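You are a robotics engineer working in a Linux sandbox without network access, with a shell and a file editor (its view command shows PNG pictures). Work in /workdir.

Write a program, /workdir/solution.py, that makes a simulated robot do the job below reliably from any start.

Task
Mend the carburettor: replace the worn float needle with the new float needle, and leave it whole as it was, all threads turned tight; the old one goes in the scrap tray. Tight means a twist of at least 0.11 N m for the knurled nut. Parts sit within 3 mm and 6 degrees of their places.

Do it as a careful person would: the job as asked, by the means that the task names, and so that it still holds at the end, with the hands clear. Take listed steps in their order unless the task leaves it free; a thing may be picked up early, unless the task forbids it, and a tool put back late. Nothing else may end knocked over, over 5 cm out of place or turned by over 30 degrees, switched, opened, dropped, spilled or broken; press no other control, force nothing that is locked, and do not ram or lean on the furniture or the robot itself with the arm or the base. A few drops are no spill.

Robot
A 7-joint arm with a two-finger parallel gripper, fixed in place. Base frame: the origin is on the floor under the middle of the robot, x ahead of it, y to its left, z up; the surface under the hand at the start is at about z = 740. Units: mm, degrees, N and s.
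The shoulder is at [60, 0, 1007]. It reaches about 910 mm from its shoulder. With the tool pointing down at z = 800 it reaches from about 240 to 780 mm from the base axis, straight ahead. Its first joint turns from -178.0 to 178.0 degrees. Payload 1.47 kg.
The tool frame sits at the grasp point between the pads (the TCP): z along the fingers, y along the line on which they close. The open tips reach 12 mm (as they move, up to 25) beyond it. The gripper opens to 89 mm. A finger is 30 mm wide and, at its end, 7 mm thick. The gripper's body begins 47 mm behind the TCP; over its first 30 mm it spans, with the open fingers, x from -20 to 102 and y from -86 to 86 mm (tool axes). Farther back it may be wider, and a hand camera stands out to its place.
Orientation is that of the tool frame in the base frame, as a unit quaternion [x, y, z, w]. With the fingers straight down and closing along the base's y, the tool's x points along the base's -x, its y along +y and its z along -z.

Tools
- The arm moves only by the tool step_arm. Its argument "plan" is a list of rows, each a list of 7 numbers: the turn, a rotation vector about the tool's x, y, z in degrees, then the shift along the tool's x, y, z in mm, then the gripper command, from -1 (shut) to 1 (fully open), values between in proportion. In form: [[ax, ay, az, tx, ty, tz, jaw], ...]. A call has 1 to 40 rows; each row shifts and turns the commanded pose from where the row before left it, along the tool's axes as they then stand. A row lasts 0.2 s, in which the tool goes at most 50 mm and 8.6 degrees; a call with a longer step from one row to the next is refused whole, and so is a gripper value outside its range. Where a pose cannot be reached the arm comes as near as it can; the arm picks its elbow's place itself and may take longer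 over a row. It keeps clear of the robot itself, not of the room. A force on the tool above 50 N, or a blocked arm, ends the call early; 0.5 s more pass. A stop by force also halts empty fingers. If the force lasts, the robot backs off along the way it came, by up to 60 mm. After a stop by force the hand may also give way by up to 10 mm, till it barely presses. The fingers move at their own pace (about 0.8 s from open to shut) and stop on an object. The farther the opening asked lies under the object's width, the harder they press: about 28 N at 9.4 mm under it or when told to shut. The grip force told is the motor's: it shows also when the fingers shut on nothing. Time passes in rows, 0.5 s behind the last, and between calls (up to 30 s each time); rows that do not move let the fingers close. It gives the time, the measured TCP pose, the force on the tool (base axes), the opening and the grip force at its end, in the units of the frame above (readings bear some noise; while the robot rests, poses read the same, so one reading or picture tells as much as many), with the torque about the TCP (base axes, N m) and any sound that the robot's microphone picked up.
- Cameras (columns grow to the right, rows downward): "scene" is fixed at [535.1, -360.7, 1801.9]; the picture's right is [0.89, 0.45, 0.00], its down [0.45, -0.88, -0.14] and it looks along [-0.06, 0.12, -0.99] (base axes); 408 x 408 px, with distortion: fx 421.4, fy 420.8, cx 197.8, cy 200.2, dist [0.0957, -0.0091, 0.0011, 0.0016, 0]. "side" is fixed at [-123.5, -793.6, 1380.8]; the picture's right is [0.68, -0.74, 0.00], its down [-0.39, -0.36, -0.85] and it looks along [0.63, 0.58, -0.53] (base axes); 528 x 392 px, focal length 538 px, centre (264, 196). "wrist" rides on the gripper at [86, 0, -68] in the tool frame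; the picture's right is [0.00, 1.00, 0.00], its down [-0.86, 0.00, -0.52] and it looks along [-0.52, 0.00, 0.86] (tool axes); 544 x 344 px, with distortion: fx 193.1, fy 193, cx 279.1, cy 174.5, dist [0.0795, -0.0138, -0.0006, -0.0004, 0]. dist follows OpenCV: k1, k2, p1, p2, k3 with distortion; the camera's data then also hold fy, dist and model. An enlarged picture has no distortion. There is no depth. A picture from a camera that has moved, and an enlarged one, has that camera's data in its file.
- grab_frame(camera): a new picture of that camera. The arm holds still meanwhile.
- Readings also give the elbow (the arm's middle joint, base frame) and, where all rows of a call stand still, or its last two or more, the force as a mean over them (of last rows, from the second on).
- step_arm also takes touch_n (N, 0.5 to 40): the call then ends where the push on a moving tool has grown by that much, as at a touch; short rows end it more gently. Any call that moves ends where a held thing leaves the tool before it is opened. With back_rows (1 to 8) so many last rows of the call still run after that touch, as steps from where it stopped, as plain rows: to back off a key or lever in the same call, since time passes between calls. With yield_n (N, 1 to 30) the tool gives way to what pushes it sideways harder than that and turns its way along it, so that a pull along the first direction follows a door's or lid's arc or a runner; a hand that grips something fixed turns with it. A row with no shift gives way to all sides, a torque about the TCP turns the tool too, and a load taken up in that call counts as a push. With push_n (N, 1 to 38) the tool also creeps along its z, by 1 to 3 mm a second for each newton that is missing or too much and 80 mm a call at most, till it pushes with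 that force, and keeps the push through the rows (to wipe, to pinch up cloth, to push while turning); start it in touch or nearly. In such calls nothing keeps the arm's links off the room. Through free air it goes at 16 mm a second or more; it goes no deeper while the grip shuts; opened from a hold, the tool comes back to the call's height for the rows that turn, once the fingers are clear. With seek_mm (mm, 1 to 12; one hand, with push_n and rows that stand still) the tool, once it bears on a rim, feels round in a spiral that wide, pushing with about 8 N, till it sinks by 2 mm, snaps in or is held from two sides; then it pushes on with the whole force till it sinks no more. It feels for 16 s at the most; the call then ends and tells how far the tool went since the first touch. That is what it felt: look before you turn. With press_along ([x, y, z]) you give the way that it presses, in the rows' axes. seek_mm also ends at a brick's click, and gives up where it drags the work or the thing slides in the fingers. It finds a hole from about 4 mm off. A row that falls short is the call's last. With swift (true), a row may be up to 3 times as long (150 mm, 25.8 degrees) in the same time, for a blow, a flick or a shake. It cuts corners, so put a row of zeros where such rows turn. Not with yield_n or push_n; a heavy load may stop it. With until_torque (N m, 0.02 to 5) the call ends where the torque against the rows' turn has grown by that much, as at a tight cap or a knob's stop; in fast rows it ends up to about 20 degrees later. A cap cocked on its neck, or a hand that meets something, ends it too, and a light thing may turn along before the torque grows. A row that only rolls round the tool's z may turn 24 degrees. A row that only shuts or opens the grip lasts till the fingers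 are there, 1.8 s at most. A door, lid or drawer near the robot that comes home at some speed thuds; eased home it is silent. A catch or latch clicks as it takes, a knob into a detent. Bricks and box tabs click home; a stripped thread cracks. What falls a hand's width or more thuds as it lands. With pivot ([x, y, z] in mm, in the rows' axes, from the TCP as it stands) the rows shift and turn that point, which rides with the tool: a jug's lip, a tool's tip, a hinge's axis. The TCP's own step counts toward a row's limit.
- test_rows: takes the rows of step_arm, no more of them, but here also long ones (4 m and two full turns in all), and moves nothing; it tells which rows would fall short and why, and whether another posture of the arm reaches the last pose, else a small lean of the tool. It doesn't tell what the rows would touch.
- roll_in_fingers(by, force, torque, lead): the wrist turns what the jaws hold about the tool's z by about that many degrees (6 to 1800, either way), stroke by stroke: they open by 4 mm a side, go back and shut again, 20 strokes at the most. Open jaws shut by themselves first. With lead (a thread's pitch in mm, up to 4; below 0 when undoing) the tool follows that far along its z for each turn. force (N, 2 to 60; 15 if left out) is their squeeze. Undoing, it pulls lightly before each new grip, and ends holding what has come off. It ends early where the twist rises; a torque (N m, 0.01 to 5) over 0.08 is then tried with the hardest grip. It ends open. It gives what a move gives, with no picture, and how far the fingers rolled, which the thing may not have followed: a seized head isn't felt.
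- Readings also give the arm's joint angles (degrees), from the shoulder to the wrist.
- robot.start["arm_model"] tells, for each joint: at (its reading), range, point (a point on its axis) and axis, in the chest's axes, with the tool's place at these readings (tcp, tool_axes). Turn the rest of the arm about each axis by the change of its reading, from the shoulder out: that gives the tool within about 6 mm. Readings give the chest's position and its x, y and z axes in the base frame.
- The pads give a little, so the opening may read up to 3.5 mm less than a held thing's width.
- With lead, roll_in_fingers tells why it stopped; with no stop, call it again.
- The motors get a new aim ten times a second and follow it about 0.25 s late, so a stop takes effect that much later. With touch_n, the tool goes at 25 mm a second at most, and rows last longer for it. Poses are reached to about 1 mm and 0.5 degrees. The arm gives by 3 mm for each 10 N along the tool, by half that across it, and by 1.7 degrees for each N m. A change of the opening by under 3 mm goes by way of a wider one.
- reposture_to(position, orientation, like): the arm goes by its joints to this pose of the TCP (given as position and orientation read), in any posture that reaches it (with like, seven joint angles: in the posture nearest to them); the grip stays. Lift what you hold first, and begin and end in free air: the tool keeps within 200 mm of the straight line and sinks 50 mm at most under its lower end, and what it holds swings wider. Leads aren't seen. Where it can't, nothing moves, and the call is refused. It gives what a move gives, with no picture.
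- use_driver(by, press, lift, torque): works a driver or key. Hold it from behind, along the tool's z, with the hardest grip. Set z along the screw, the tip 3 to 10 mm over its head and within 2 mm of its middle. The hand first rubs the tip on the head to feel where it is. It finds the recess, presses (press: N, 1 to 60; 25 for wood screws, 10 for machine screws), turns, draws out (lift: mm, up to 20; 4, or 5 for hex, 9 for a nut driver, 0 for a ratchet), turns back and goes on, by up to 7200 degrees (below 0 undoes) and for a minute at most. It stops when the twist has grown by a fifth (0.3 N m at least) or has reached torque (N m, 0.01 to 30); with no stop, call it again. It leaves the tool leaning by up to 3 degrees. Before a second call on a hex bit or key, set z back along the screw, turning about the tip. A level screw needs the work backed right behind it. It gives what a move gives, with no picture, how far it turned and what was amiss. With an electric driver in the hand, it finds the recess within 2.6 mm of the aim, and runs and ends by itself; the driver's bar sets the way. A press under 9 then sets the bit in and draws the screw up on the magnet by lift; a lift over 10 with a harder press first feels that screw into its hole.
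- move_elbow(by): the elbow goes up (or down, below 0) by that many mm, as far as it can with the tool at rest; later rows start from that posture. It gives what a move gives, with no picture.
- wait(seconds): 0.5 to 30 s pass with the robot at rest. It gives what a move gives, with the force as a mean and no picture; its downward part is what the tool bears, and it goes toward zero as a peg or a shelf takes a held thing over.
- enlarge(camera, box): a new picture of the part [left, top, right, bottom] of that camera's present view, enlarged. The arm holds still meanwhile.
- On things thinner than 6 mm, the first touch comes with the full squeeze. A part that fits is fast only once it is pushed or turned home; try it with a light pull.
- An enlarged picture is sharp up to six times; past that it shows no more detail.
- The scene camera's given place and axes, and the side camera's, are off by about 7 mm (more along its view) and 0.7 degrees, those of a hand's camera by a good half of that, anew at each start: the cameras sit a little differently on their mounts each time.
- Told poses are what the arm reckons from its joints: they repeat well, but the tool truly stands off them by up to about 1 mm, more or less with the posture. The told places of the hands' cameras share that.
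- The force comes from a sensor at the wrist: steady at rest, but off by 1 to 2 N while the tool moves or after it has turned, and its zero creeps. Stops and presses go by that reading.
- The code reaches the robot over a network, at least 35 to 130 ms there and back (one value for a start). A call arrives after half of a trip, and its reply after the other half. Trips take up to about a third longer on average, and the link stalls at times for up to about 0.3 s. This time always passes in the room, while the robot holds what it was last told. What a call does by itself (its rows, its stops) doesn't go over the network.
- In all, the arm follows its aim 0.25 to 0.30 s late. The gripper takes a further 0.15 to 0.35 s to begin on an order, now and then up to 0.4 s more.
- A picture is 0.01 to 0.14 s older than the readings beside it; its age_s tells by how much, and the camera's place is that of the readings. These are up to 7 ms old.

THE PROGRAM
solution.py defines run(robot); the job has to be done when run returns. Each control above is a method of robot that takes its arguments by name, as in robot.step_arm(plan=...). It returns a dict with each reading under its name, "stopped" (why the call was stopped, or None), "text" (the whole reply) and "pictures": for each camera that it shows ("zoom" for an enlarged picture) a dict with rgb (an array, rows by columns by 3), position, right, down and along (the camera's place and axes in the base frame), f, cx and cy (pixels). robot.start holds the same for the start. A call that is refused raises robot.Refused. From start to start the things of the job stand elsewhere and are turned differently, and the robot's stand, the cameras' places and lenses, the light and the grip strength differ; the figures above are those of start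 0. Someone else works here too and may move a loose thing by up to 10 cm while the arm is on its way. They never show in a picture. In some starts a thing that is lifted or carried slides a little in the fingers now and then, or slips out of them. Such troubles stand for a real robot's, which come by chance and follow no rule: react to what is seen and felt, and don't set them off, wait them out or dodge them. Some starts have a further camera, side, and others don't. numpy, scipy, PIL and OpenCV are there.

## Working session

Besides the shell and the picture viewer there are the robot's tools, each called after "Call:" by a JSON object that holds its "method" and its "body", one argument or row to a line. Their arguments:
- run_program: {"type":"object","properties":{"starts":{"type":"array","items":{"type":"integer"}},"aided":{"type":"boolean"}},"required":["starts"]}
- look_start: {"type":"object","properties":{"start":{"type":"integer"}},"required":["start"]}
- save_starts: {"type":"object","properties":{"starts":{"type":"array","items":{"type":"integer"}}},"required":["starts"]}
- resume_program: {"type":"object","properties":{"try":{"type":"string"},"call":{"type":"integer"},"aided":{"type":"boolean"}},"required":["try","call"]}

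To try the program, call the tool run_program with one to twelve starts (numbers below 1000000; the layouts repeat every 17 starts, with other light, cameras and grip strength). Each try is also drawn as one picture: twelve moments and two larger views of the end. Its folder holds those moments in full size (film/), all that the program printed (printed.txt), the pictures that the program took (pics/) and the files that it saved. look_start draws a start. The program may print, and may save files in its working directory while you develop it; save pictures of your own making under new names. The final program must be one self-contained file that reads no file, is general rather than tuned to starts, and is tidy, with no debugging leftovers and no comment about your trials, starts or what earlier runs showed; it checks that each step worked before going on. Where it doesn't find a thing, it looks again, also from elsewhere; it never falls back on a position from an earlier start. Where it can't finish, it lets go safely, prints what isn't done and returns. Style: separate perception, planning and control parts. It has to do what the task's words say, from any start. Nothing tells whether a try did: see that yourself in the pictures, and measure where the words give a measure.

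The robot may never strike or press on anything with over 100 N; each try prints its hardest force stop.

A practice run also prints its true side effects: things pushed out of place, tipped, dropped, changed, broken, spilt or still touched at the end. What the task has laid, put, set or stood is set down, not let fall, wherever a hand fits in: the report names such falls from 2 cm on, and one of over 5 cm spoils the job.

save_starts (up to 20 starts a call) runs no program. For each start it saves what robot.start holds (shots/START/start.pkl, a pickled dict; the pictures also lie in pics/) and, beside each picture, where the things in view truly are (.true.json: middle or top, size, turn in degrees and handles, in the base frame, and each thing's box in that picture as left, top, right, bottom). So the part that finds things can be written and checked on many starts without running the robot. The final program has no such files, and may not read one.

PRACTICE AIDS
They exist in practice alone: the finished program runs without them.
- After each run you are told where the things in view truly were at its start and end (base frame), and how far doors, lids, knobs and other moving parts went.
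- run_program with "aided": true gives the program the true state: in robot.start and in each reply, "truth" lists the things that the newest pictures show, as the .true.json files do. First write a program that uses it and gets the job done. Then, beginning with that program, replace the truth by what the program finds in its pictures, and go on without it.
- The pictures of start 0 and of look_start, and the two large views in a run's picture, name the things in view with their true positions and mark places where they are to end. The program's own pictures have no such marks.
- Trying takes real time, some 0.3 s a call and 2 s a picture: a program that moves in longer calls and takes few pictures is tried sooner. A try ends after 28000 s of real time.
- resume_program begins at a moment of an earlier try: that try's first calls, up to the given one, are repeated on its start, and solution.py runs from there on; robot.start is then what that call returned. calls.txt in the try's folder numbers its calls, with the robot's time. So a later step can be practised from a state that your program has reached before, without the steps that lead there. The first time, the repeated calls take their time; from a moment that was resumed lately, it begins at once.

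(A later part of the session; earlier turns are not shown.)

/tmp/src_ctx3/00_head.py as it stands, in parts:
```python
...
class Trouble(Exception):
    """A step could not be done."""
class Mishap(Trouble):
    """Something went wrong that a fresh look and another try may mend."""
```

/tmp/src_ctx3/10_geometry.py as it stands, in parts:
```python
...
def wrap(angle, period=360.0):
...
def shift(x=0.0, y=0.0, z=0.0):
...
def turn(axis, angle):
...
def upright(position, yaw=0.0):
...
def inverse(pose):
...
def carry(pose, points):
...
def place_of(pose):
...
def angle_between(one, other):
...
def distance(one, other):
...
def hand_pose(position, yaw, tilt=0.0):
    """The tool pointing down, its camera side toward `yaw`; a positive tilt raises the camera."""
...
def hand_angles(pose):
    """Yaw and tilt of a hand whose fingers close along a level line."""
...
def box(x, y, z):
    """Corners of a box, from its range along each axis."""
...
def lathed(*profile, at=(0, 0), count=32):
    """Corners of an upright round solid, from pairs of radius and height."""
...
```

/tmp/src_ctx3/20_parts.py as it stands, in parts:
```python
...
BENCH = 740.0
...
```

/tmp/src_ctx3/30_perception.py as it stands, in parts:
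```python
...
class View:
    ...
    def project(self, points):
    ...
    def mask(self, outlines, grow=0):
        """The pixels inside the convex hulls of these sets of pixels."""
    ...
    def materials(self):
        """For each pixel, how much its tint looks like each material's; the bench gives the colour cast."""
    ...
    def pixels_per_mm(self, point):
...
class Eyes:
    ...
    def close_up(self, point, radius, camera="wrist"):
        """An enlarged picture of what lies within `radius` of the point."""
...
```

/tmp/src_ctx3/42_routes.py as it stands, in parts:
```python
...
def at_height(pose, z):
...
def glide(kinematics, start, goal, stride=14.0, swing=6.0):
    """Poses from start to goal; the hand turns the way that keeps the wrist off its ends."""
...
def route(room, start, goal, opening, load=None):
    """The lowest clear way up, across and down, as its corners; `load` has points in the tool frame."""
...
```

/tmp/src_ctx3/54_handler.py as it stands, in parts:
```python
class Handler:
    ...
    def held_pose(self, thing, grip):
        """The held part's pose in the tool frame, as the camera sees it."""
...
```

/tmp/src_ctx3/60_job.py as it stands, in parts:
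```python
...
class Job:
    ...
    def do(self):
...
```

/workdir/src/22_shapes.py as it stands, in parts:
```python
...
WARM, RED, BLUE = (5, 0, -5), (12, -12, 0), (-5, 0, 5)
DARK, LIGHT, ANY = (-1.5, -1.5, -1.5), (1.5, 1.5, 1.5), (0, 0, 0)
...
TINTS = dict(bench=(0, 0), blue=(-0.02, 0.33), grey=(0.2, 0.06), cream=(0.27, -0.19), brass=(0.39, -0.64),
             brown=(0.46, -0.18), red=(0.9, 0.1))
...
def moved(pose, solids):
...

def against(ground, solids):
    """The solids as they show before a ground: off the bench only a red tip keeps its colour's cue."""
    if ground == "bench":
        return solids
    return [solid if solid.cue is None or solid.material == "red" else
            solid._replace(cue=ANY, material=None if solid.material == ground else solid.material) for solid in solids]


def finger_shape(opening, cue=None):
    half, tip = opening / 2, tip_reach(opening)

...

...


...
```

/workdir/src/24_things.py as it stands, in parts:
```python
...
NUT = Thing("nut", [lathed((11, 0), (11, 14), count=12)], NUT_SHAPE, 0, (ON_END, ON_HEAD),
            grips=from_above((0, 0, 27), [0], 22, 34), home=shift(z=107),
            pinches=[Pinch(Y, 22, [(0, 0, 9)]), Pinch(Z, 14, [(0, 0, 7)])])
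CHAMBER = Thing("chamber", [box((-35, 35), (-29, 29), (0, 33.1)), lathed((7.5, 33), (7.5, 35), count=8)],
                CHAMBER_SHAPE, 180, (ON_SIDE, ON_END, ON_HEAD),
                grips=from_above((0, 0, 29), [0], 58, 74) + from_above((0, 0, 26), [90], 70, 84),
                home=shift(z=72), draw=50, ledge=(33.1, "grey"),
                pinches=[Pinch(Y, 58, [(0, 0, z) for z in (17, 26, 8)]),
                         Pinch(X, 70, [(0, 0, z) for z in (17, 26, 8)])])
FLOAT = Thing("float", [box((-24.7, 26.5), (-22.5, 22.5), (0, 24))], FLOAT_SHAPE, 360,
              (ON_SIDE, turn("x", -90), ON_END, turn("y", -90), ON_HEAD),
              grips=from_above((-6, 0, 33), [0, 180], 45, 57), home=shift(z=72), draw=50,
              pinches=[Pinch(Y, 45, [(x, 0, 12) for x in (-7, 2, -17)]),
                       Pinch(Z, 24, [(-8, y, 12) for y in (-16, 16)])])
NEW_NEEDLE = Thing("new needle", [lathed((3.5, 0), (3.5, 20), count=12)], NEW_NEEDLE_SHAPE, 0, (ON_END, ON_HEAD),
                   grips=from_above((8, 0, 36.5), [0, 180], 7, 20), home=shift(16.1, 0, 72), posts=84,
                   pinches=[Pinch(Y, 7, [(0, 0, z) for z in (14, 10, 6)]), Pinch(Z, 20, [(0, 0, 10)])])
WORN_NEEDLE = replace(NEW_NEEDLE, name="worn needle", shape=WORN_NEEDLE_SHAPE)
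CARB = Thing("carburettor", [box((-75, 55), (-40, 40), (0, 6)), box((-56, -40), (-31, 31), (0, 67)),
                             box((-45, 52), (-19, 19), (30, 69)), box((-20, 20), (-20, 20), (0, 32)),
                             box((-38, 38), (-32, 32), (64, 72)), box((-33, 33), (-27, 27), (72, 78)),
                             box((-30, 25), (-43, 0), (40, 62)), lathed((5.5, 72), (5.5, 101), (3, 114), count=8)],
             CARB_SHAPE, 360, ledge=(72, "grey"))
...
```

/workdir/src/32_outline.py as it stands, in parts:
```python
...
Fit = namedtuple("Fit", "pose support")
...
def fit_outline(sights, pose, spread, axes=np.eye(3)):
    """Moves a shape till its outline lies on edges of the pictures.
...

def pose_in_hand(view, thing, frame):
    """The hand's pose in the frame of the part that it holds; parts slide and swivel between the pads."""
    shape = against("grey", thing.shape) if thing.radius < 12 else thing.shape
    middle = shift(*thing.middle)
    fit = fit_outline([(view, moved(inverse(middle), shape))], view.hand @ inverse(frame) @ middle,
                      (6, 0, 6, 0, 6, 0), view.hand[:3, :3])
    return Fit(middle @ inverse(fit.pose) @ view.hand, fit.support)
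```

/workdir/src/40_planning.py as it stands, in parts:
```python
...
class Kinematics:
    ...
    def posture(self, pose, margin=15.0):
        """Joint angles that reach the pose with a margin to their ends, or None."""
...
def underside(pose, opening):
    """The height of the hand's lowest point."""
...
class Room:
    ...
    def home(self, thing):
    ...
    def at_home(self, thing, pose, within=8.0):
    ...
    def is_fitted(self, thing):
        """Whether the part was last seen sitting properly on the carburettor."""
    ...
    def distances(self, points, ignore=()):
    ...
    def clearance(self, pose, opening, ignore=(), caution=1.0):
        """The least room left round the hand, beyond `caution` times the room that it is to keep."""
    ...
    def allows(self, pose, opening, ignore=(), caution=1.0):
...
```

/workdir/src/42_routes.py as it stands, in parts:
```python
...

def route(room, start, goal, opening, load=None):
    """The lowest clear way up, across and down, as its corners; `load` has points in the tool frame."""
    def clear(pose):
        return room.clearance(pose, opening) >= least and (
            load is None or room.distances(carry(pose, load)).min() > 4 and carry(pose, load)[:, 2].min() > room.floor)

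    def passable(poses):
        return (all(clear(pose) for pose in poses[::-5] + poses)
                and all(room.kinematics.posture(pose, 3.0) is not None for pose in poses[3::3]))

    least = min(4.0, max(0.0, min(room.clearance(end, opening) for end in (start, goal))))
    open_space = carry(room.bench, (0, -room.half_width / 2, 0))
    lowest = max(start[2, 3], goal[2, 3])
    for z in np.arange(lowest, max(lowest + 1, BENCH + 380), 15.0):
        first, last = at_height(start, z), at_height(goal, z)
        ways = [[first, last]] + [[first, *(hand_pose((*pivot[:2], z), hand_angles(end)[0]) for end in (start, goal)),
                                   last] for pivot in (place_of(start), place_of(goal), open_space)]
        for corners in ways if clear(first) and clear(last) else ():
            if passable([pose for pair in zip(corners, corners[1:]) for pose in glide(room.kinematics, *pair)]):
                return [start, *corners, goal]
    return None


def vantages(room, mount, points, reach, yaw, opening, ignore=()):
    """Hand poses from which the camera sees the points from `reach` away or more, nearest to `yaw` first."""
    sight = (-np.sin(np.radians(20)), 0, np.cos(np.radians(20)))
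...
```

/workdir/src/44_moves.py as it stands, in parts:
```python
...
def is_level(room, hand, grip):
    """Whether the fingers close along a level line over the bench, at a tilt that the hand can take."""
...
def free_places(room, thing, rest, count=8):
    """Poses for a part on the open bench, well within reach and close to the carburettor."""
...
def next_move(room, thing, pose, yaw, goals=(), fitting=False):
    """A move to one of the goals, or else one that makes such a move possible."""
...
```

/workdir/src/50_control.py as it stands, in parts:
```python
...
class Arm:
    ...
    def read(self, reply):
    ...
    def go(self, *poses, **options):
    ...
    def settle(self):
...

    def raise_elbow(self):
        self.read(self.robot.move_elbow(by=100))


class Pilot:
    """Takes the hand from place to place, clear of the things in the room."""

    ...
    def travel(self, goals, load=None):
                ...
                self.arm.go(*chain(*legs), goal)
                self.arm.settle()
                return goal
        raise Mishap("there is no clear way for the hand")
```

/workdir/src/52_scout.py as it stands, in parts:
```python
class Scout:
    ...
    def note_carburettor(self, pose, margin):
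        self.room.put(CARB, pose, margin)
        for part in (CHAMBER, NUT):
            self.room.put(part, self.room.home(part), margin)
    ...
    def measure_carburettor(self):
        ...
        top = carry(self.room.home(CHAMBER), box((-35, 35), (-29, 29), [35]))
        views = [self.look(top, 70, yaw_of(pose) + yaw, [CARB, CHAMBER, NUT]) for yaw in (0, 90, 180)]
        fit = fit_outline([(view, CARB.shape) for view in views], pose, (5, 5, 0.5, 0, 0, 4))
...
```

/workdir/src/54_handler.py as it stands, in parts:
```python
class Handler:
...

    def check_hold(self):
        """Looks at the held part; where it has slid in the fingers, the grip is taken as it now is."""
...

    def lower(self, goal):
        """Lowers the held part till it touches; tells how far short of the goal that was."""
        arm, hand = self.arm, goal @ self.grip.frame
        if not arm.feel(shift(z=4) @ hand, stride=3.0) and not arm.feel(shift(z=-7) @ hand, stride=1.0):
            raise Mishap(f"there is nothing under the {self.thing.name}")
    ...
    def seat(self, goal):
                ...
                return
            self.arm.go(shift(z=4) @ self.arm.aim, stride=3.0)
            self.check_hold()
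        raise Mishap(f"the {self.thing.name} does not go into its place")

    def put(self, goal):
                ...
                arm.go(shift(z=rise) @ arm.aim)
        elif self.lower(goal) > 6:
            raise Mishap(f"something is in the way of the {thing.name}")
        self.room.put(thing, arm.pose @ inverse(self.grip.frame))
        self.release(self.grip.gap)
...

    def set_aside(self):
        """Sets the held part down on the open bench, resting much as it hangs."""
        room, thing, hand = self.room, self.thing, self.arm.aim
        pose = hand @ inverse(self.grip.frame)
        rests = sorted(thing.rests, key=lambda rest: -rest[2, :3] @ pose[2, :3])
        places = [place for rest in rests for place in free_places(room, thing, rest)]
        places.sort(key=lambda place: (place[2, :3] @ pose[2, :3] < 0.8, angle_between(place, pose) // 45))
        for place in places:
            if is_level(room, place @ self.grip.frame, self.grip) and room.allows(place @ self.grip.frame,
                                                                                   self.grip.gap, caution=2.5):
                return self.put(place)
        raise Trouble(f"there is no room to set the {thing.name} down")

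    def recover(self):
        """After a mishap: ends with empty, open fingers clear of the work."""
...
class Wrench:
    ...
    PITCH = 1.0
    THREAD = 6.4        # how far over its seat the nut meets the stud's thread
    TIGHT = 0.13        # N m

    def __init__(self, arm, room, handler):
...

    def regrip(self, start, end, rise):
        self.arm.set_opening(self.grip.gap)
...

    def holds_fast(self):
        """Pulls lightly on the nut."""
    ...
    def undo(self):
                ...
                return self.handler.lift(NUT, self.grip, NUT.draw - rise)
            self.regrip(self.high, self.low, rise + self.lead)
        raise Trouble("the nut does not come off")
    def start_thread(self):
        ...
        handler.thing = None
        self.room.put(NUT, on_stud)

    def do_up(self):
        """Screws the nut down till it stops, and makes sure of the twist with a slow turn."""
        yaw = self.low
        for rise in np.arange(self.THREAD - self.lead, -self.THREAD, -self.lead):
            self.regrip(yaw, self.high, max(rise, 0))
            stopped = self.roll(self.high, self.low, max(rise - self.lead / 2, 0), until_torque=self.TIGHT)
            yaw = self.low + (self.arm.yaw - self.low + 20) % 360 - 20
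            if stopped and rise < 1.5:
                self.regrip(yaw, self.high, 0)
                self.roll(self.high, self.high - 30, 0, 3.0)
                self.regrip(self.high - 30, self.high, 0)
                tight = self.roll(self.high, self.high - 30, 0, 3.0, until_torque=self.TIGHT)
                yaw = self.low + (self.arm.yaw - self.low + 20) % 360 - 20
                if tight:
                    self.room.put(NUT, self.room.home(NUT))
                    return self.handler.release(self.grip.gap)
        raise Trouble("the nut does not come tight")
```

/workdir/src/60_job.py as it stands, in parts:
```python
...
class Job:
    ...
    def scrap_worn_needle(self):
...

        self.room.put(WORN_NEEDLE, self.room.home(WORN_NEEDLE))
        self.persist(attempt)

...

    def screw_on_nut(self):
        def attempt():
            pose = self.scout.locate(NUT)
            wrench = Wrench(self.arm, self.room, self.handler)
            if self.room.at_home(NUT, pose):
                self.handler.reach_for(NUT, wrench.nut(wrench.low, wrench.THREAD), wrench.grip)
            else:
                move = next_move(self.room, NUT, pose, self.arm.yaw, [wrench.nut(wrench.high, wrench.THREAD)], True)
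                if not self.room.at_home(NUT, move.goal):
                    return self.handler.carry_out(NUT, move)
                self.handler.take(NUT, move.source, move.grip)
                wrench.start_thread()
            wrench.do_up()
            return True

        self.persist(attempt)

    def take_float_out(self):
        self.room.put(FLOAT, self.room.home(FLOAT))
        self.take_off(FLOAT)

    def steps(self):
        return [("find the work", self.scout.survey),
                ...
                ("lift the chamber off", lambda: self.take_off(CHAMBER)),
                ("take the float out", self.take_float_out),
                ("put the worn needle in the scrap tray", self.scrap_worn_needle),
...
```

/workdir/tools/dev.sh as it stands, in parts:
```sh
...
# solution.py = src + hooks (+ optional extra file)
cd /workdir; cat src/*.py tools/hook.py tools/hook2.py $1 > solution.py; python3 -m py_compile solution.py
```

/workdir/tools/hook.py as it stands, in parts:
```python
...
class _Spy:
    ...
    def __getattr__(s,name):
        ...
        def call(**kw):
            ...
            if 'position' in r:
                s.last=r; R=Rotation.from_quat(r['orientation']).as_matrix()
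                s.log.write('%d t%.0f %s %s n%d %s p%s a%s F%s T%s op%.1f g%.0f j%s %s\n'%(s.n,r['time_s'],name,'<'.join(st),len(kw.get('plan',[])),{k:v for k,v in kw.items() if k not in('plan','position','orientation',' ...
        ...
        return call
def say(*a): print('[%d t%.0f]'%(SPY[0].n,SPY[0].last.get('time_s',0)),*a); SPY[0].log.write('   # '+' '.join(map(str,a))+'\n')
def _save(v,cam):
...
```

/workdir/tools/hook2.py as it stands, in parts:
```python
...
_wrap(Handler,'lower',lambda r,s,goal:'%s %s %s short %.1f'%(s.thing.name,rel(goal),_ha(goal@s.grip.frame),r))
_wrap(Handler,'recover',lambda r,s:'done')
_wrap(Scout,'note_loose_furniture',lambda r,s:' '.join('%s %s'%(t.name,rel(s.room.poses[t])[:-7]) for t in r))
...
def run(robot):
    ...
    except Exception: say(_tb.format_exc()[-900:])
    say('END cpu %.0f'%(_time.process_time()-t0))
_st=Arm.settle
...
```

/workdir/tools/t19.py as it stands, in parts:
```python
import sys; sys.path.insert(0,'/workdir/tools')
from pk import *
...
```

View /workdir/v/a.png

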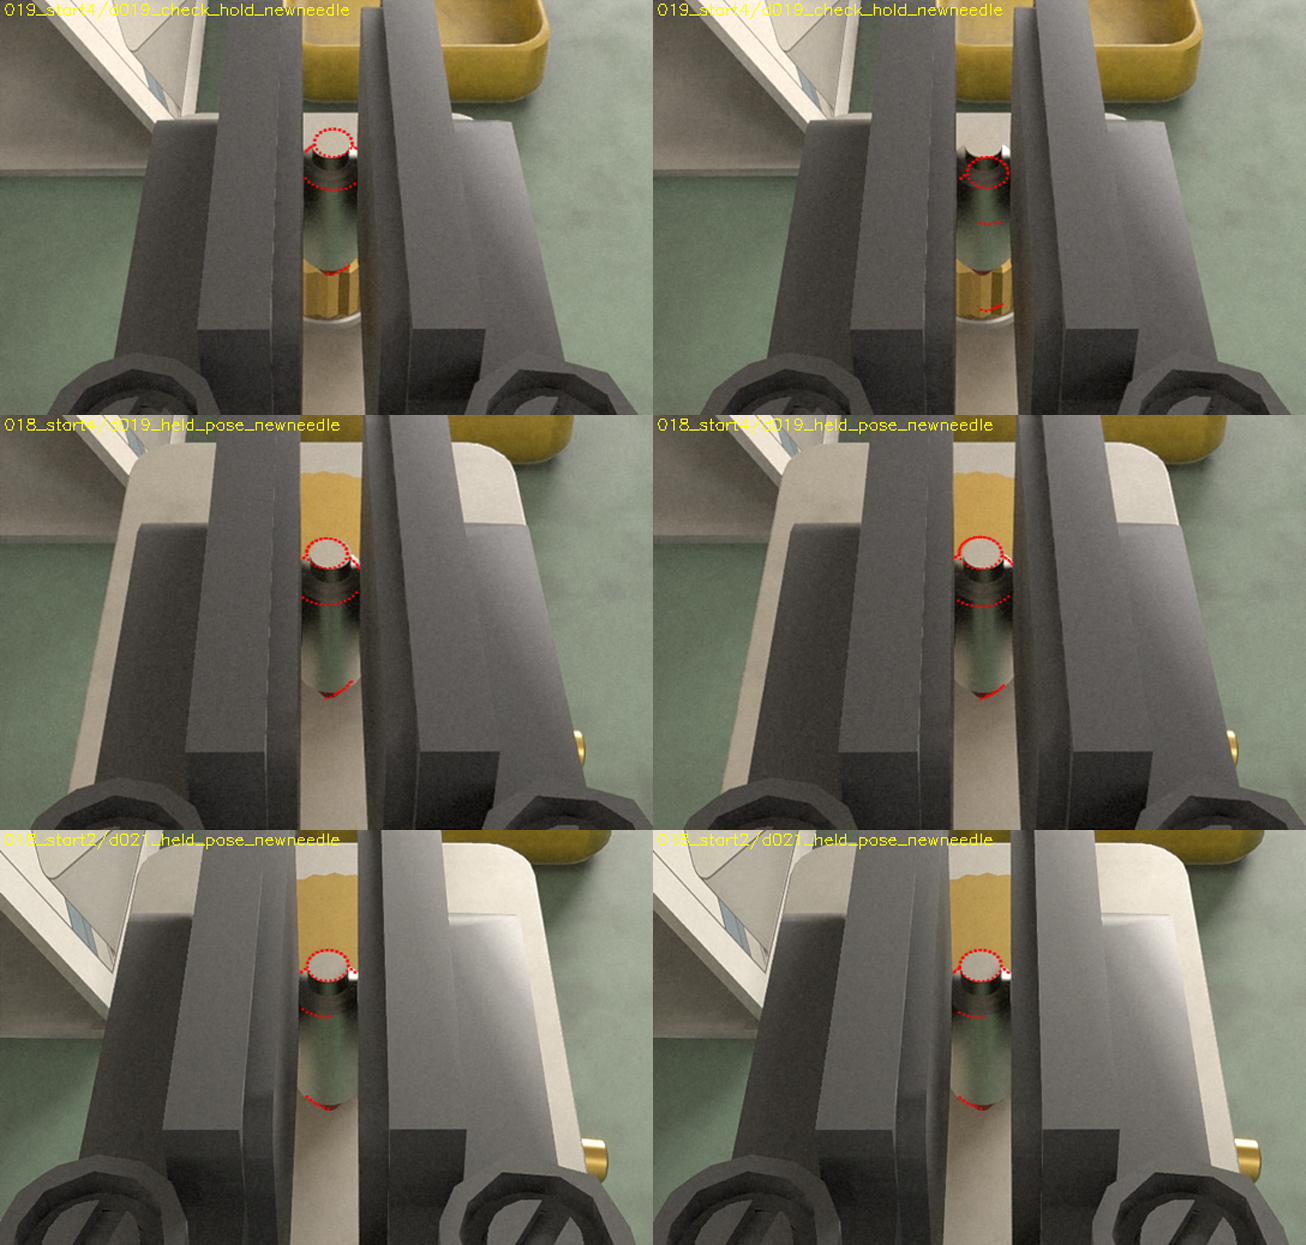

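```bash
cd /workdir && cat > tools/ed.py <<'EOF'
def sub(path, old, new):
    path='/workdir/'+path
    s=open(path).read(); assert s.count(old)==1,(path,old,s.count(old)); open(path,'w').write(s.replace(old,new))
def cut(path, start, end, new):
    path='/workdir/'+path
    s=open(path).read(); a=s.index(start); b=s.index(end,a) if end else len(s); open(path,'w').write(s[:a]+new+s[b:])
EOF
python3 - <<'EOF'
import sys; sys.path.insert(0,'/workdir/tools')
from ed import *
cut('src/22_shapes.py','def against(','def finger_shape','''def against(ground, solids):
    """The solids as they show before a ground: where a colour gives no cue there, any edge has to do."""
    def stands_out(solid):
        return ground == "bench" or solid.material == "red" or ground == "grey" and solid.cue == WARM

    return [solid if solid.cue is None or stands_out(solid) else
            solid._replace(cue=ANY, material=None if solid.material == ground else solid.material) for solid in solids]


''')
sub('src/24_things.py','''lathed((5.5, 72), (5.5, 101), (3, 114), count=8)],''','''lathed((5.5, 72), (5.5, 101), (3, 114), count=8),
                             box((10, 30), (-15, 15), (72, 84))],''')
cut('src/32_outline.py','def pose_in_hand',None,'''def pose_in_hand(view, thing, frame):
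    """The hand's pose in the frame of the part that it holds; parts slide and swivel between the pads."""
    middle = shift(*thing.middle)
    fit = fit_outline([(view, moved(inverse(middle), thing.shape))], view.hand @ inverse(frame) @ middle,
                      (8, 0, 8, 0, 6, 0), view.hand[:3, :3])
    return Fit(middle @ inverse(fit.pose) @ view.hand, fit.support)


def tip_astray(view, pose):
    """How far the new needle's red tip shows from where it would at this pose."""
    tip, body = (view.mask([view.project(carry(pose, solid.corners))]) for solid in NEW_NEEDLE.shape[:2])
    red = ((view.materials[..., list(TINTS).index("red")] > 0.5) & ~view.hidden).astype(np.uint8)
    expected, seen = np.argwhere(tip & ~body), np.argwhere(cv2.morphologyEx(red, cv2.MORPH_OPEN, np.ones((3, 3))))
    if not len(seen) or not len(expected):
        return np.inf
    return float(abs(np.median(seen[:, 0]) - np.median(expected[:, 0]))) / view.pixels_per_mm(place_of(pose))


''')
cut('src/42_routes.py','def route(','def vantages','''def route(room, start, goal, opening, load=None):
    """The lowest clear way up, across and down, as its corners; `load` has points in the tool frame."""
    def clear(pose):
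        return room.clearance(pose, opening) >= least and (
            load is None or room.distances(carry(pose, load)).min() > 6 and carry(pose, load)[:, 2].min() > room.floor)

    def passable(poses):
        return (all(clear(pose) for pose in poses[::-5] + poses)
                and all(room.kinematics.posture(pose, 3.0) is not None for pose in poses[3::3]))

    open_space = carry(room.bench, (0, -room.half_width / 2, 0))
    lowest = max(start[2, 3], goal[2, 3])
    tightest = np.clip(min(room.clearance(end, opening) for end in (start, goal)), 0, 4)
    heights = np.arange(lowest, max(lowest + 1, BENCH + 380), 12.0)
    for least, z in chain(product([10], heights[:6]), product([tightest], heights)):
        first, last = at_height(start, z), at_height(goal, z)
        ways = [[first, last]] + [[first, *(hand_pose((*pivot[:2], z), hand_angles(end)[0]) for end in (start, goal)),
                                   last] for pivot in (place_of(start), place_of(goal), open_space)]
        for corners in ways if clear(first) and clear(last) else ():
            if passable([pose for pair in zip(corners, corners[1:]) for pose in glide(room.kinematics, *pair)]):
                return [start, *corners, goal]
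    return None


''')
sub('src/42_routes.py','''    for least, z in chain(product([10], heights[:6]), product([tightest], heights)):''','''    for least, z in product((10, tightest), heights):''')
sub('src/50_control.py','''    def raise_elbow(self):
        self.read(self.robot.move_elbow(by=100))
''','''    def raise_elbow(self):
        """The elbow drifts to the side on the way; this brings it back over the line from shoulder to wrist."""
        for _ in range(2):
            if 30 < abs(self.joints[2]) < 90:
                self.read(self.robot.move_elbow(by=200))
''')
sub('src/50_control.py','''                self.arm.settle()
''','''                self.arm.raise_elbow()
                self.arm.settle()
''')
sub('src/52_scout.py','for part in (CHAMBER, NUT):','for part in (WORN_NEEDLE, FLOAT, CHAMBER, NUT):')
sub('src/52_scout.py','[CARB, CHAMBER, NUT]) for yaw','[CARB, CHAMBER, NUT]) for yaw')
sub('src/60_job.py','''    def take_float_out(self):
        self.room.put(FLOAT, self.room.home(FLOAT))
        self.take_off(FLOAT)

''','')
sub('src/60_job.py','self.take_float_out)','lambda: self.take_off(FLOAT))')
sub('src/60_job.py','''        self.room.put(WORN_NEEDLE, self.room.home(WORN_NEEDLE))
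''','')
cut('src/54_handler.py','    def check_hold','    def lower','''    def held_pose(self):
        return self.arm.pose @ inverse(self.grip.frame)

    def check_hold(self, goal):
        """Looks at the held part.  A big one that has slid is used as it now lies; the needle is taken afresh."""
        thing, grip = self.thing, self.grip
        if not self.holds(grip):
            raise Mishap(f"the {thing.name} has slipped")
        if thing in (NEW_NEEDLE, WORN_NEEDLE) and not self.room.at_home(thing, goal):
            return
        view = self.eyes.close_up(carry(self.held_pose(), thing.middle), thing.radius + 12)
        if thing is NEW_NEEDLE:
            if tip_astray(view, self.held_pose()) > 1.6:
                raise Mishap("the new needle has slid in the fingers")
            return
        fit = pose_in_hand(view, thing, grip.frame)
        planned, seen = (inverse(frame) @ shift(*thing.middle) for frame in (grip.frame, fit.pose))
        if angle_between(planned, seen) < (7 if thing is NUT else 3):
            seen[:3, :3] = planned[:3, :3]
        slid = (np.abs(place_of(seen) - place_of(planned)) > (1.8, 1.8, 2.5)).any() or angle_between(planned, seen) > 1
        if fit.support > 0.3 and slid:
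            self.grip = grip._replace(frame=shift(*thing.middle) @ inverse(seen))

    def hover(self, goal):
        """Carries the held part to over its goal."""
        over = shift(z=self.headroom(self.thing, goal)) @ goal
        self.pilot.travel([over @ self.grip.frame], carry(inverse(self.grip.frame), self.thing.corners))
        self.check_hold(goal)
        if distance(self.arm.aim, over @ self.grip.frame) > 1:
            self.arm.go(over @ self.grip.frame, stride=10.0)

''')
sub('src/54_handler.py','''            self.arm.go(shift(z=4) @ self.arm.aim, stride=3.0)
            self.check_hold()
''','''            self.arm.go(shift(z=4) @ self.arm.aim, stride=3.0)
''')
sub('src/54_handler.py','''        elif self.lower(goal) > 6:''','''        elif self.lower(goal) > 12:''')
sub('src/54_handler.py','''self.room.put(thing, arm.pose @ inverse(self.grip.frame))''','''self.room.put(thing, goal)''')
sub('src/54_handler.py','''not arm.feel(shift(z=-7) @ hand, stride=1.0)''','''not arm.feel(shift(z=-10) @ hand, stride=1.0)''')
cut('src/54_handler.py','    def set_aside','    def recover','''    def set_aside(self):
        """Sets the held part down on the open bench, resting much as it hangs."""
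        room, thing, grip, pose = self.room, self.thing, self.grip, self.held_pose()
        for rest in sorted(thing.rests, key=lambda rest: -rest[2, :3] @ pose[2, :3]):
            for place in sorted(free_places(room, thing, rest), key=lambda place: angle_between(place, pose) // 45):
                hand = place @ grip.frame
                hand = shift(z=np.clip(room.floor - underside(hand, grip.width), 0, 8)) @ hand
                if is_level(room, hand, grip) and room.allows(hand, grip.gap, caution=2.5):
                    return self.put(place)
        raise Trouble(f"there is no room to set the {thing.name} down")

''')
sub('src/54_handler.py','''    THREAD = 6.4        # how far over its seat the nut meets the stud's thread
    TIGHT = 0.13        # N m
''','''    THREAD = 6.0        # how far over its seat the nut meets the stud's thread
    SNUG, TIGHT = 0.09, 0.125       # N m
''')
cut('src/54_handler.py','    def regrip','    def holds_fast','''    def regrip(self, yaw, rise):
        """Lets go, turns to the yaw and grips again."""
        middle = (self.low + self.high) / 2
        self.arm.set_opening(self.grip.gap)
        if self.roll(middle + wrap(self.arm.yaw - middle), yaw, rise):
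            raise Mishap("the hand met something as it turned back")
        self.handler.squeeze(NUT, self.grip)

''')
sub('src/54_handler.py','self.regrip(self.high, self.low, rise + self.lead)','self.regrip(self.low, rise + self.lead)')
cut('src/54_handler.py','    def do_up',None,'''    def do_up(self):
        """Screws the nut down till it stops and then as hard as the fingers can; tells the twist by a slow turn."""
        rise = self.arm.pose[2, 3] - self.seat[2]
        for _ in range(int(2 * self.THREAD / self.lead)):
            self.regrip(self.high, rise)
            rise = max(rise - self.lead, 0.0)
            if self.roll(self.high, self.low, rise + self.lead / 2, until_torque=self.SNUG):
                self.regrip(self.high, rise)
                self.roll(self.high, self.high - 30, rise, 3.0)
                self.regrip(self.high, rise)
                if self.roll(self.high, self.high - 30, rise, 3.0, until_torque=self.TIGHT):
                    return self.handler.release(self.grip.gap)
        raise Trouble("the nut does not come tight")


''')
sub('src/54_handler.py','''        self.room.put(NUT, on_stud)
''','''        self.room.put(NUT, self.room.home(NUT))
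''')
cut('src/60_job.py','    def screw_on_nut','    def steps','''    def screw_on_nut(self):
        def attempt():
            pose = self.scout.locate(NUT)
            wrench = Wrench(self.arm, self.room, self.handler)
            if self.room.at_home(NUT, pose):
                self.handler.reach_for(NUT, upright(place_of(pose), wrench.low), wrench.grip)
            else:
                move = next_move(self.room, NUT, pose, self.arm.yaw, [wrench.nut(wrench.high, wrench.THREAD)], True)
                if not self.room.at_home(NUT, move.goal):
                    return self.handler.carry_out(NUT, move)
                self.handler.take(NUT, move.source, move.grip)
                wrench.start_thread()
            wrench.do_up()
            return True

        self.persist(attempt)
        self.persist(lambda: self.scout.locate(NUT) is not None)
        if not self.room.is_fitted(NUT):
            raise Trouble("the nut has jammed short of its seat")

''')
sub('tools/hook2.py',"_wrap(Handler,'recover'","_wrap(_G,'tip_astray',lambda r,v,p:'%.2f %s %s'%(r,terr(NEW_NEEDLE,p),v.name[:4]))\n_wrap(Handler,'recover'")
sub('tools/hook2.py',"say('END cpu %.0f'%(_time.process_time()-t0))","say('END cpu %.0f j3max %.0f j7max %.0f'%(_time.process_time()-t0,*SPY[0].jm))")
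sub('tools/hook.py',"s.last=r; R=","s.last=r; s.jm=np.maximum(s.jm,np.abs(r['joint angles'])[[2,6]]); R=")
sub('tools/hook.py',"s.n=0;","s.n=0; s.jm=0;")
# print less to the run's reply: details go to printed.txt only through say2
sub('tools/hook.py',"def say(*a): print('[%d t%.0f]'%(SPY[0].n,SPY[0].last.get('time_s',0)),*a); SPY","_SAID=[]\ndef say(*a):\n    m='[%d t%.0f] '%(SPY[0].n,SPY[0].last.get('time_s',0))+' '.join(map(str,a)); open('said.txt','a').write(m+'\\n')\n    if any(k in m for k in('END','Traceback','File ','SOUND','STOPPED')): print(m[:700])\n    SPY")
EOF
tools/dev.sh; sed -n '/^def say/,/^def _save/p' tools/hook.py
```

```text
def say(*a):
    m='[%d t%.0f] '%(SPY[0].n,SPY[0].last.get('time_s',0))+' '.join(map(str,a)); open('said.txt','a').write(m+'\n')
    if any(k in m for k in('END','Traceback','File ','SOUND','STOPPED')): print(m[:700])
    SPY[0].log.write('   # '+' '.join(map(str,a))+'\n')
def _save(v,cam):
```

Call:
{"method": "run_program", "body": {
  "starts": [0,1,2,3,4,6],
  "aided": true
}}

```text
start 0: the program ran to its end; ended at 625 s after 325 calls; force stops 0; side effects: none; picture: runs/022_start0/film.png
truly, at the start (base frame, mm): new float needle middle [550.0, 105.0, 750.0], turned -127.0 degrees; float chamber middle [455.0, -135.0, 829.0], turned -90.0 degrees; knurled nut middle [455.0, -135.0, 854.0], turned -90.0 degrees; carb scrap top [550.0, -158.0, 744.0], turned -91.0 degrees; scrap tray middle [550.0, -158.0, 752.0], turned -91.0 degrees; needle block middle [505.0, 35.0, 750.0], turned -90.0 degrees; carburettor leaflet middle [585.0, -465.0, 873.0], turned -93.0 degrees
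truly, at the end (base frame, mm): float chamber middle [456.0, -135.0, 829.0], turned -90.0 degrees; knurled nut middle [455.0, -135.0, 854.0], turned 41.0 degrees; worn float needle middle [551.0, -143.0, 754.0], turned -121.0 degrees; carb scrap top [550.0, -158.0, 744.0], turned -91.0 degrees; scrap tray middle [550.0, -158.0, 752.0], turned -91.0 degrees; needle block middle [505.0, 35.0, 750.0], turned -90.0 degrees; carburettor leaflet middle [585.0, -465.0, 873.0], turned -93.0 degrees
Trying again: the fingers have not closed on the float.
[325 t625] END cpu 34 j3max 36 j7max 159

start 1: the program ran to its end; ended at 718 s after 358 calls; force stops 0; side effects: none; picture: runs/022_start1/film.png
truly, at the start (base frame, mm): new float needle middle [412.0, 259.0, 743.0], turned -162.0 degrees; float chamber middle [453.0, 332.0, 829.0], turned -45.0 degrees; knurled nut middle [453.0, 332.0, 854.0], turned -45.0 degrees; carb scrap top [573.0, 170.0, 744.0], turned -45.0 degrees; scrap tray middle [573.0, 170.0, 752.0], turned -45.0 degrees
truly, at the end (base frame, mm): float chamber middle [453.0, 332.0, 829.0], turned -45.0 degrees; knurled nut middle [389.0, 227.0, 747.0], turned -49.0 degrees; carb scrap top [573.0, 170.0, 744.0], turned -45.0 degrees; scrap tray middle [573.0, 170.0, 752.0], turned -45.0 degrees; needle block middle [368.0, 488.0, 750.0], turned -45.0 degrees
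Trying again: the fingers have not closed on the new needle.
Trying again: the new needle has slid in the fingers.
Stopped: the hand cannot get at the nut. Not done: screw the nut tight.
[358 t718] END cpu 767 j3max 71 j7max 151

start 2: the program ran to its end; ended at 304 s after 172 calls; force stops 0; side effects: none; picture: runs/022_start2/film.png
truly, at the start (base frame, mm): new float needle middle [459.0, 144.0, 743.0], turned 106.0 degrees; float chamber middle [455.0, -85.0, 829.0], turned -90.0 degrees; knurled nut middle [455.0, -85.0, 854.0], turned -90.0 degrees; carb scrap top [425.0, -285.0, 744.0], turned -90.0 degrees; scrap tray middle [425.0, -285.0, 752.0], turned -90.0 degrees; carburettor leaflet middle [597.0, -386.0, 873.0], turned -91.0 degrees
truly, at the end (base frame, mm): new float needle middle [467.0, 68.0, 744.0], turned 120.0 degrees; float chamber middle [455.0, -85.0, 829.0], turned -90.0 degrees; knurled nut middle [455.0, -85.0, 854.0], turned -90.0 degrees; carb scrap top [425.0, -285.0, 744.0], turned -90.0 degrees; needle block middle [505.0, 85.0, 750.0], turned -90.0 degrees
Trying again: the fingers have not closed on the new needle.
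Trying again: there is no clear way for the hand.
Trying again: there is no clear way for the hand.
Trying again: there is no clear way for the hand.
Trying again: there is no clear way for the hand.
Trying again: there is no clear way for the hand.
Trying again: there is no clear way for the hand.
Trying again: there is no clear way for the hand.
Trying again: there is no clear way for the hand.
Trying again: there is no clear way for the hand.
Trying again: there is no clear way for the hand.
Trying again: there is no clear way for the hand.
Stopped: too many tries went wrong. Not done: stand the new needle ready; undo the nut; lift the chamber off; take the float out; put the worn needle in the scrap tray; put the new needle in; put the float back; put the chamber back; screw the nut tight.
[172 t304] END cpu 55 j3max 73 j7max 164

start 3: the program ran to its end; ended at 864 s after 474 calls; force stops 0; side effects: none; picture: runs/022_start3/film.png
truly, at the start (base frame, mm): new float needle middle [472.0, 432.0, 750.0], turned -162.0 degrees; float chamber middle [523.0, 191.0, 829.0], turned -45.0 degrees; knurled nut middle [523.0, 191.0, 854.0], turned -45.0 degrees; carb scrap top [578.0, 289.0, 744.0], turned 62.0 degrees; needle block middle [438.0, 346.0, 750.0], turned -45.0 degrees; scrap tray middle [578.0, 289.0, 752.0], turned 62.0 degrees
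truly, at the end (base frame, mm): new float needle middle [471.0, 95.0, 750.0], turned 90.0 degrees; twin float middle [546.0, 21.0, 752.0], turned 0.0 degrees; float chamber middle [523.0, 190.0, 835.0], turned -25.0 degrees; knurled nut middle [417.0, 126.0, 747.0], turned -66.0 degrees; worn float needle middle [579.0, 290.0, 754.0], turned -87.0 degrees; carb scrap top [578.0, 289.0, 744.0], turned 62.0 degrees; carburettor leaflet middle [804.0, -32.0, 873.0], turned -62.0 degrees; scrap tray middle [578.0, 289.0, 752.0], turned 62.0 degrees; needle block middle [438.0, 346.0, 750.0], turned -45.0 degrees
Trying again: the new needle has slid in the fingers.
[215 t405] step_arm STOPPED: stopped in row 15: the held thing left the tool; the commanded pose is now the measured one
Trying again: the arm stopped: stopped in row 15: the held thing left the tool; the commanded pose is now the measured one.
[263 t496] step_arm STOPPED: stopped in row 3: the held thing left the tool; the commanded pose is now the measured one
Trying again: the arm stopped: stopped in row 3: the held thing left the tool; the commanded pose is now the measured one.
[304 t591] step_arm STOPPED: stopped in row 13: the held thing left the tool; the commanded pose is now the measured one
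Trying again: the arm stopped: stopped in row 13: the held thing left the tool; the commanded pose is now the measured one.
Trying again: the fingers met something on their way to the chamber.
Trying again: there is no clear way for the hand.
Trying again: there is no clear way for the hand.
Trying again: there is no clear way for the hand.
Trying again: there is no clear way for the hand.
Trying again: there is no clear way for the hand.
Trying again: there is no clear way for the hand.
Trying again: there is no clear way for the hand.
Trying again: there is no clear way for the hand.
Trying again: there is no clear way for the hand.
Trying again: there is no clear way for the hand.
Trying again: there is no clear way for the hand.
Stopped: too many tries went wrong. Not done: put the new needle in; put the float back; put the chamber back; screw the nut tight.
[474 t864] END cpu 74 j3max 57 j7max 154

start 4: the program ran to its end; ended at 840 s after 423 calls; force stops 0; side effects: none; picture: runs/022_start4/film.png
truly, at the start (base frame, mm): new float needle middle [414.0, -184.0, 743.0], turned -89.0 degrees; float chamber middle [455.0, -85.0, 829.0], turned -90.0 degrees; knurled nut middle [455.0, -85.0, 854.0], turned -90.0 degrees; carb scrap top [425.0, -285.0, 744.0], turned -90.0 degrees; scrap tray middle [425.0, -285.0, 752.0], turned -90.0 degrees; carburettor leaflet middle [591.0, -412.0, 873.0], turned -89.0 degrees
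truly, at the end (base frame, mm): new float needle middle [455.0, -101.0, 822.0], turned -71.0 degrees; float chamber middle [455.0, -85.0, 829.0], turned -90.0 degrees; knurled nut middle [455.0, -85.0, 854.0], turned -139.0 degrees; worn float needle middle [423.0, -285.0, 754.0], turned -121.0 degrees; carb scrap top [425.0, -285.0, 744.0], turned -90.0 degrees; needle block middle [505.0, 85.0, 750.0], turned -90.0 degrees; scrap tray middle [425.0, -285.0, 752.0], turned -90.0 degrees; carburettor leaflet middle [591.0, -412.0, 873.0], turned -89.0 degrees
Trying again: the new needle has slid in the fingers.
Trying again: the new needle has slid in the fingers.
Trying again: the new needle has slid in the fingers.
Trying again: the new needle has slid in the fingers.
[423 t840] END cpu 41 j3max 42 j7max 162

start 6: the program ran to its end; ended at 929 s after 483 calls; force stops 0; side effects: none; picture: runs/022_start6/film.png
truly, at the start (base frame, mm): float chamber middle [488.0, 297.0, 829.0], turned -45.0 degrees; knurled nut middle [488.0, 297.0, 854.0], turned -45.0 degrees; carb scrap top [608.0, 134.0, 744.0], turned -45.0 degrees; needle block middle [403.0, 453.0, 750.0], turned -45.0 degrees
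truly, at the end (base frame, mm): float chamber middle [488.0, 297.0, 829.0], turned -45.0 degrees; knurled nut middle [488.0, 297.0, 854.0], turned 155.0 degrees; worn float needle middle [607.0, 132.0, 754.0], turned -75.0 degrees; carb scrap top [608.0, 134.0, 744.0], turned -45.0 degrees; needle block middle [403.0, 453.0, 750.0], turned -45.0 degrees; scrap tray middle [608.0, 134.0, 752.0], turned -45.0 degrees; carburettor leaflet middle [822.0, 152.0, 873.0], turned -45.0 degrees
Trying again: the fingers have not closed on the worn needle.
Trying again: the new needle has slid in the fingers.
[256 t490] step_arm STOPPED: stopped in row 10: the held thing left the tool; the commanded pose is now the measured one
Trying again: the arm stopped: stopped in row 10: the held thing left the tool; the commanded pose is now the measured one.
[268 t517] step_arm STOPPED: stopped in row 11: the held thing left the tool; the commanded pose is now the measured one
Trying again: the arm stopped: stopped in row 11: the held thing left the tool; the commanded pose is now the measured one.
Trying again: the nut has not taken the thread.
Trying again: the nut has not taken the thread.
Trying again: the nut has not taken the thread.
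[483 t928] END cpu 43 j3max 79 j7max 156
```

```bash
cd /workdir && ls && wc -l src/* && ls runs | tail -20
```

```text
__pycache__
pics
runs
shots
solution.py
src
start0
tools
v
   24 src/00_head.py
  113 src/10_geometry.py
   17 src/20_parts.py
   67 src/22_shapes.py
   84 src/24_things.py
  114 src/30_perception.py
  102 src/31_plan.py
  145 src/32_outline.py
  184 src/40_planning.py
   77 src/42_routes.py
   91 src/44_moves.py
  101 src/50_control.py
  176 src/52_scout.py
  216 src/54_handler.py
  135 src/60_job.py
 1646 total
016_start13
016_start14
016_start15
016_start16
016_start6
016_start9
017_start2
017_start3
018_start2
018_start4
019_start4
019_start5
020_start5
021_start5
022_start0
022_start1
022_start2
022_start3
022_start4
022_start6
```

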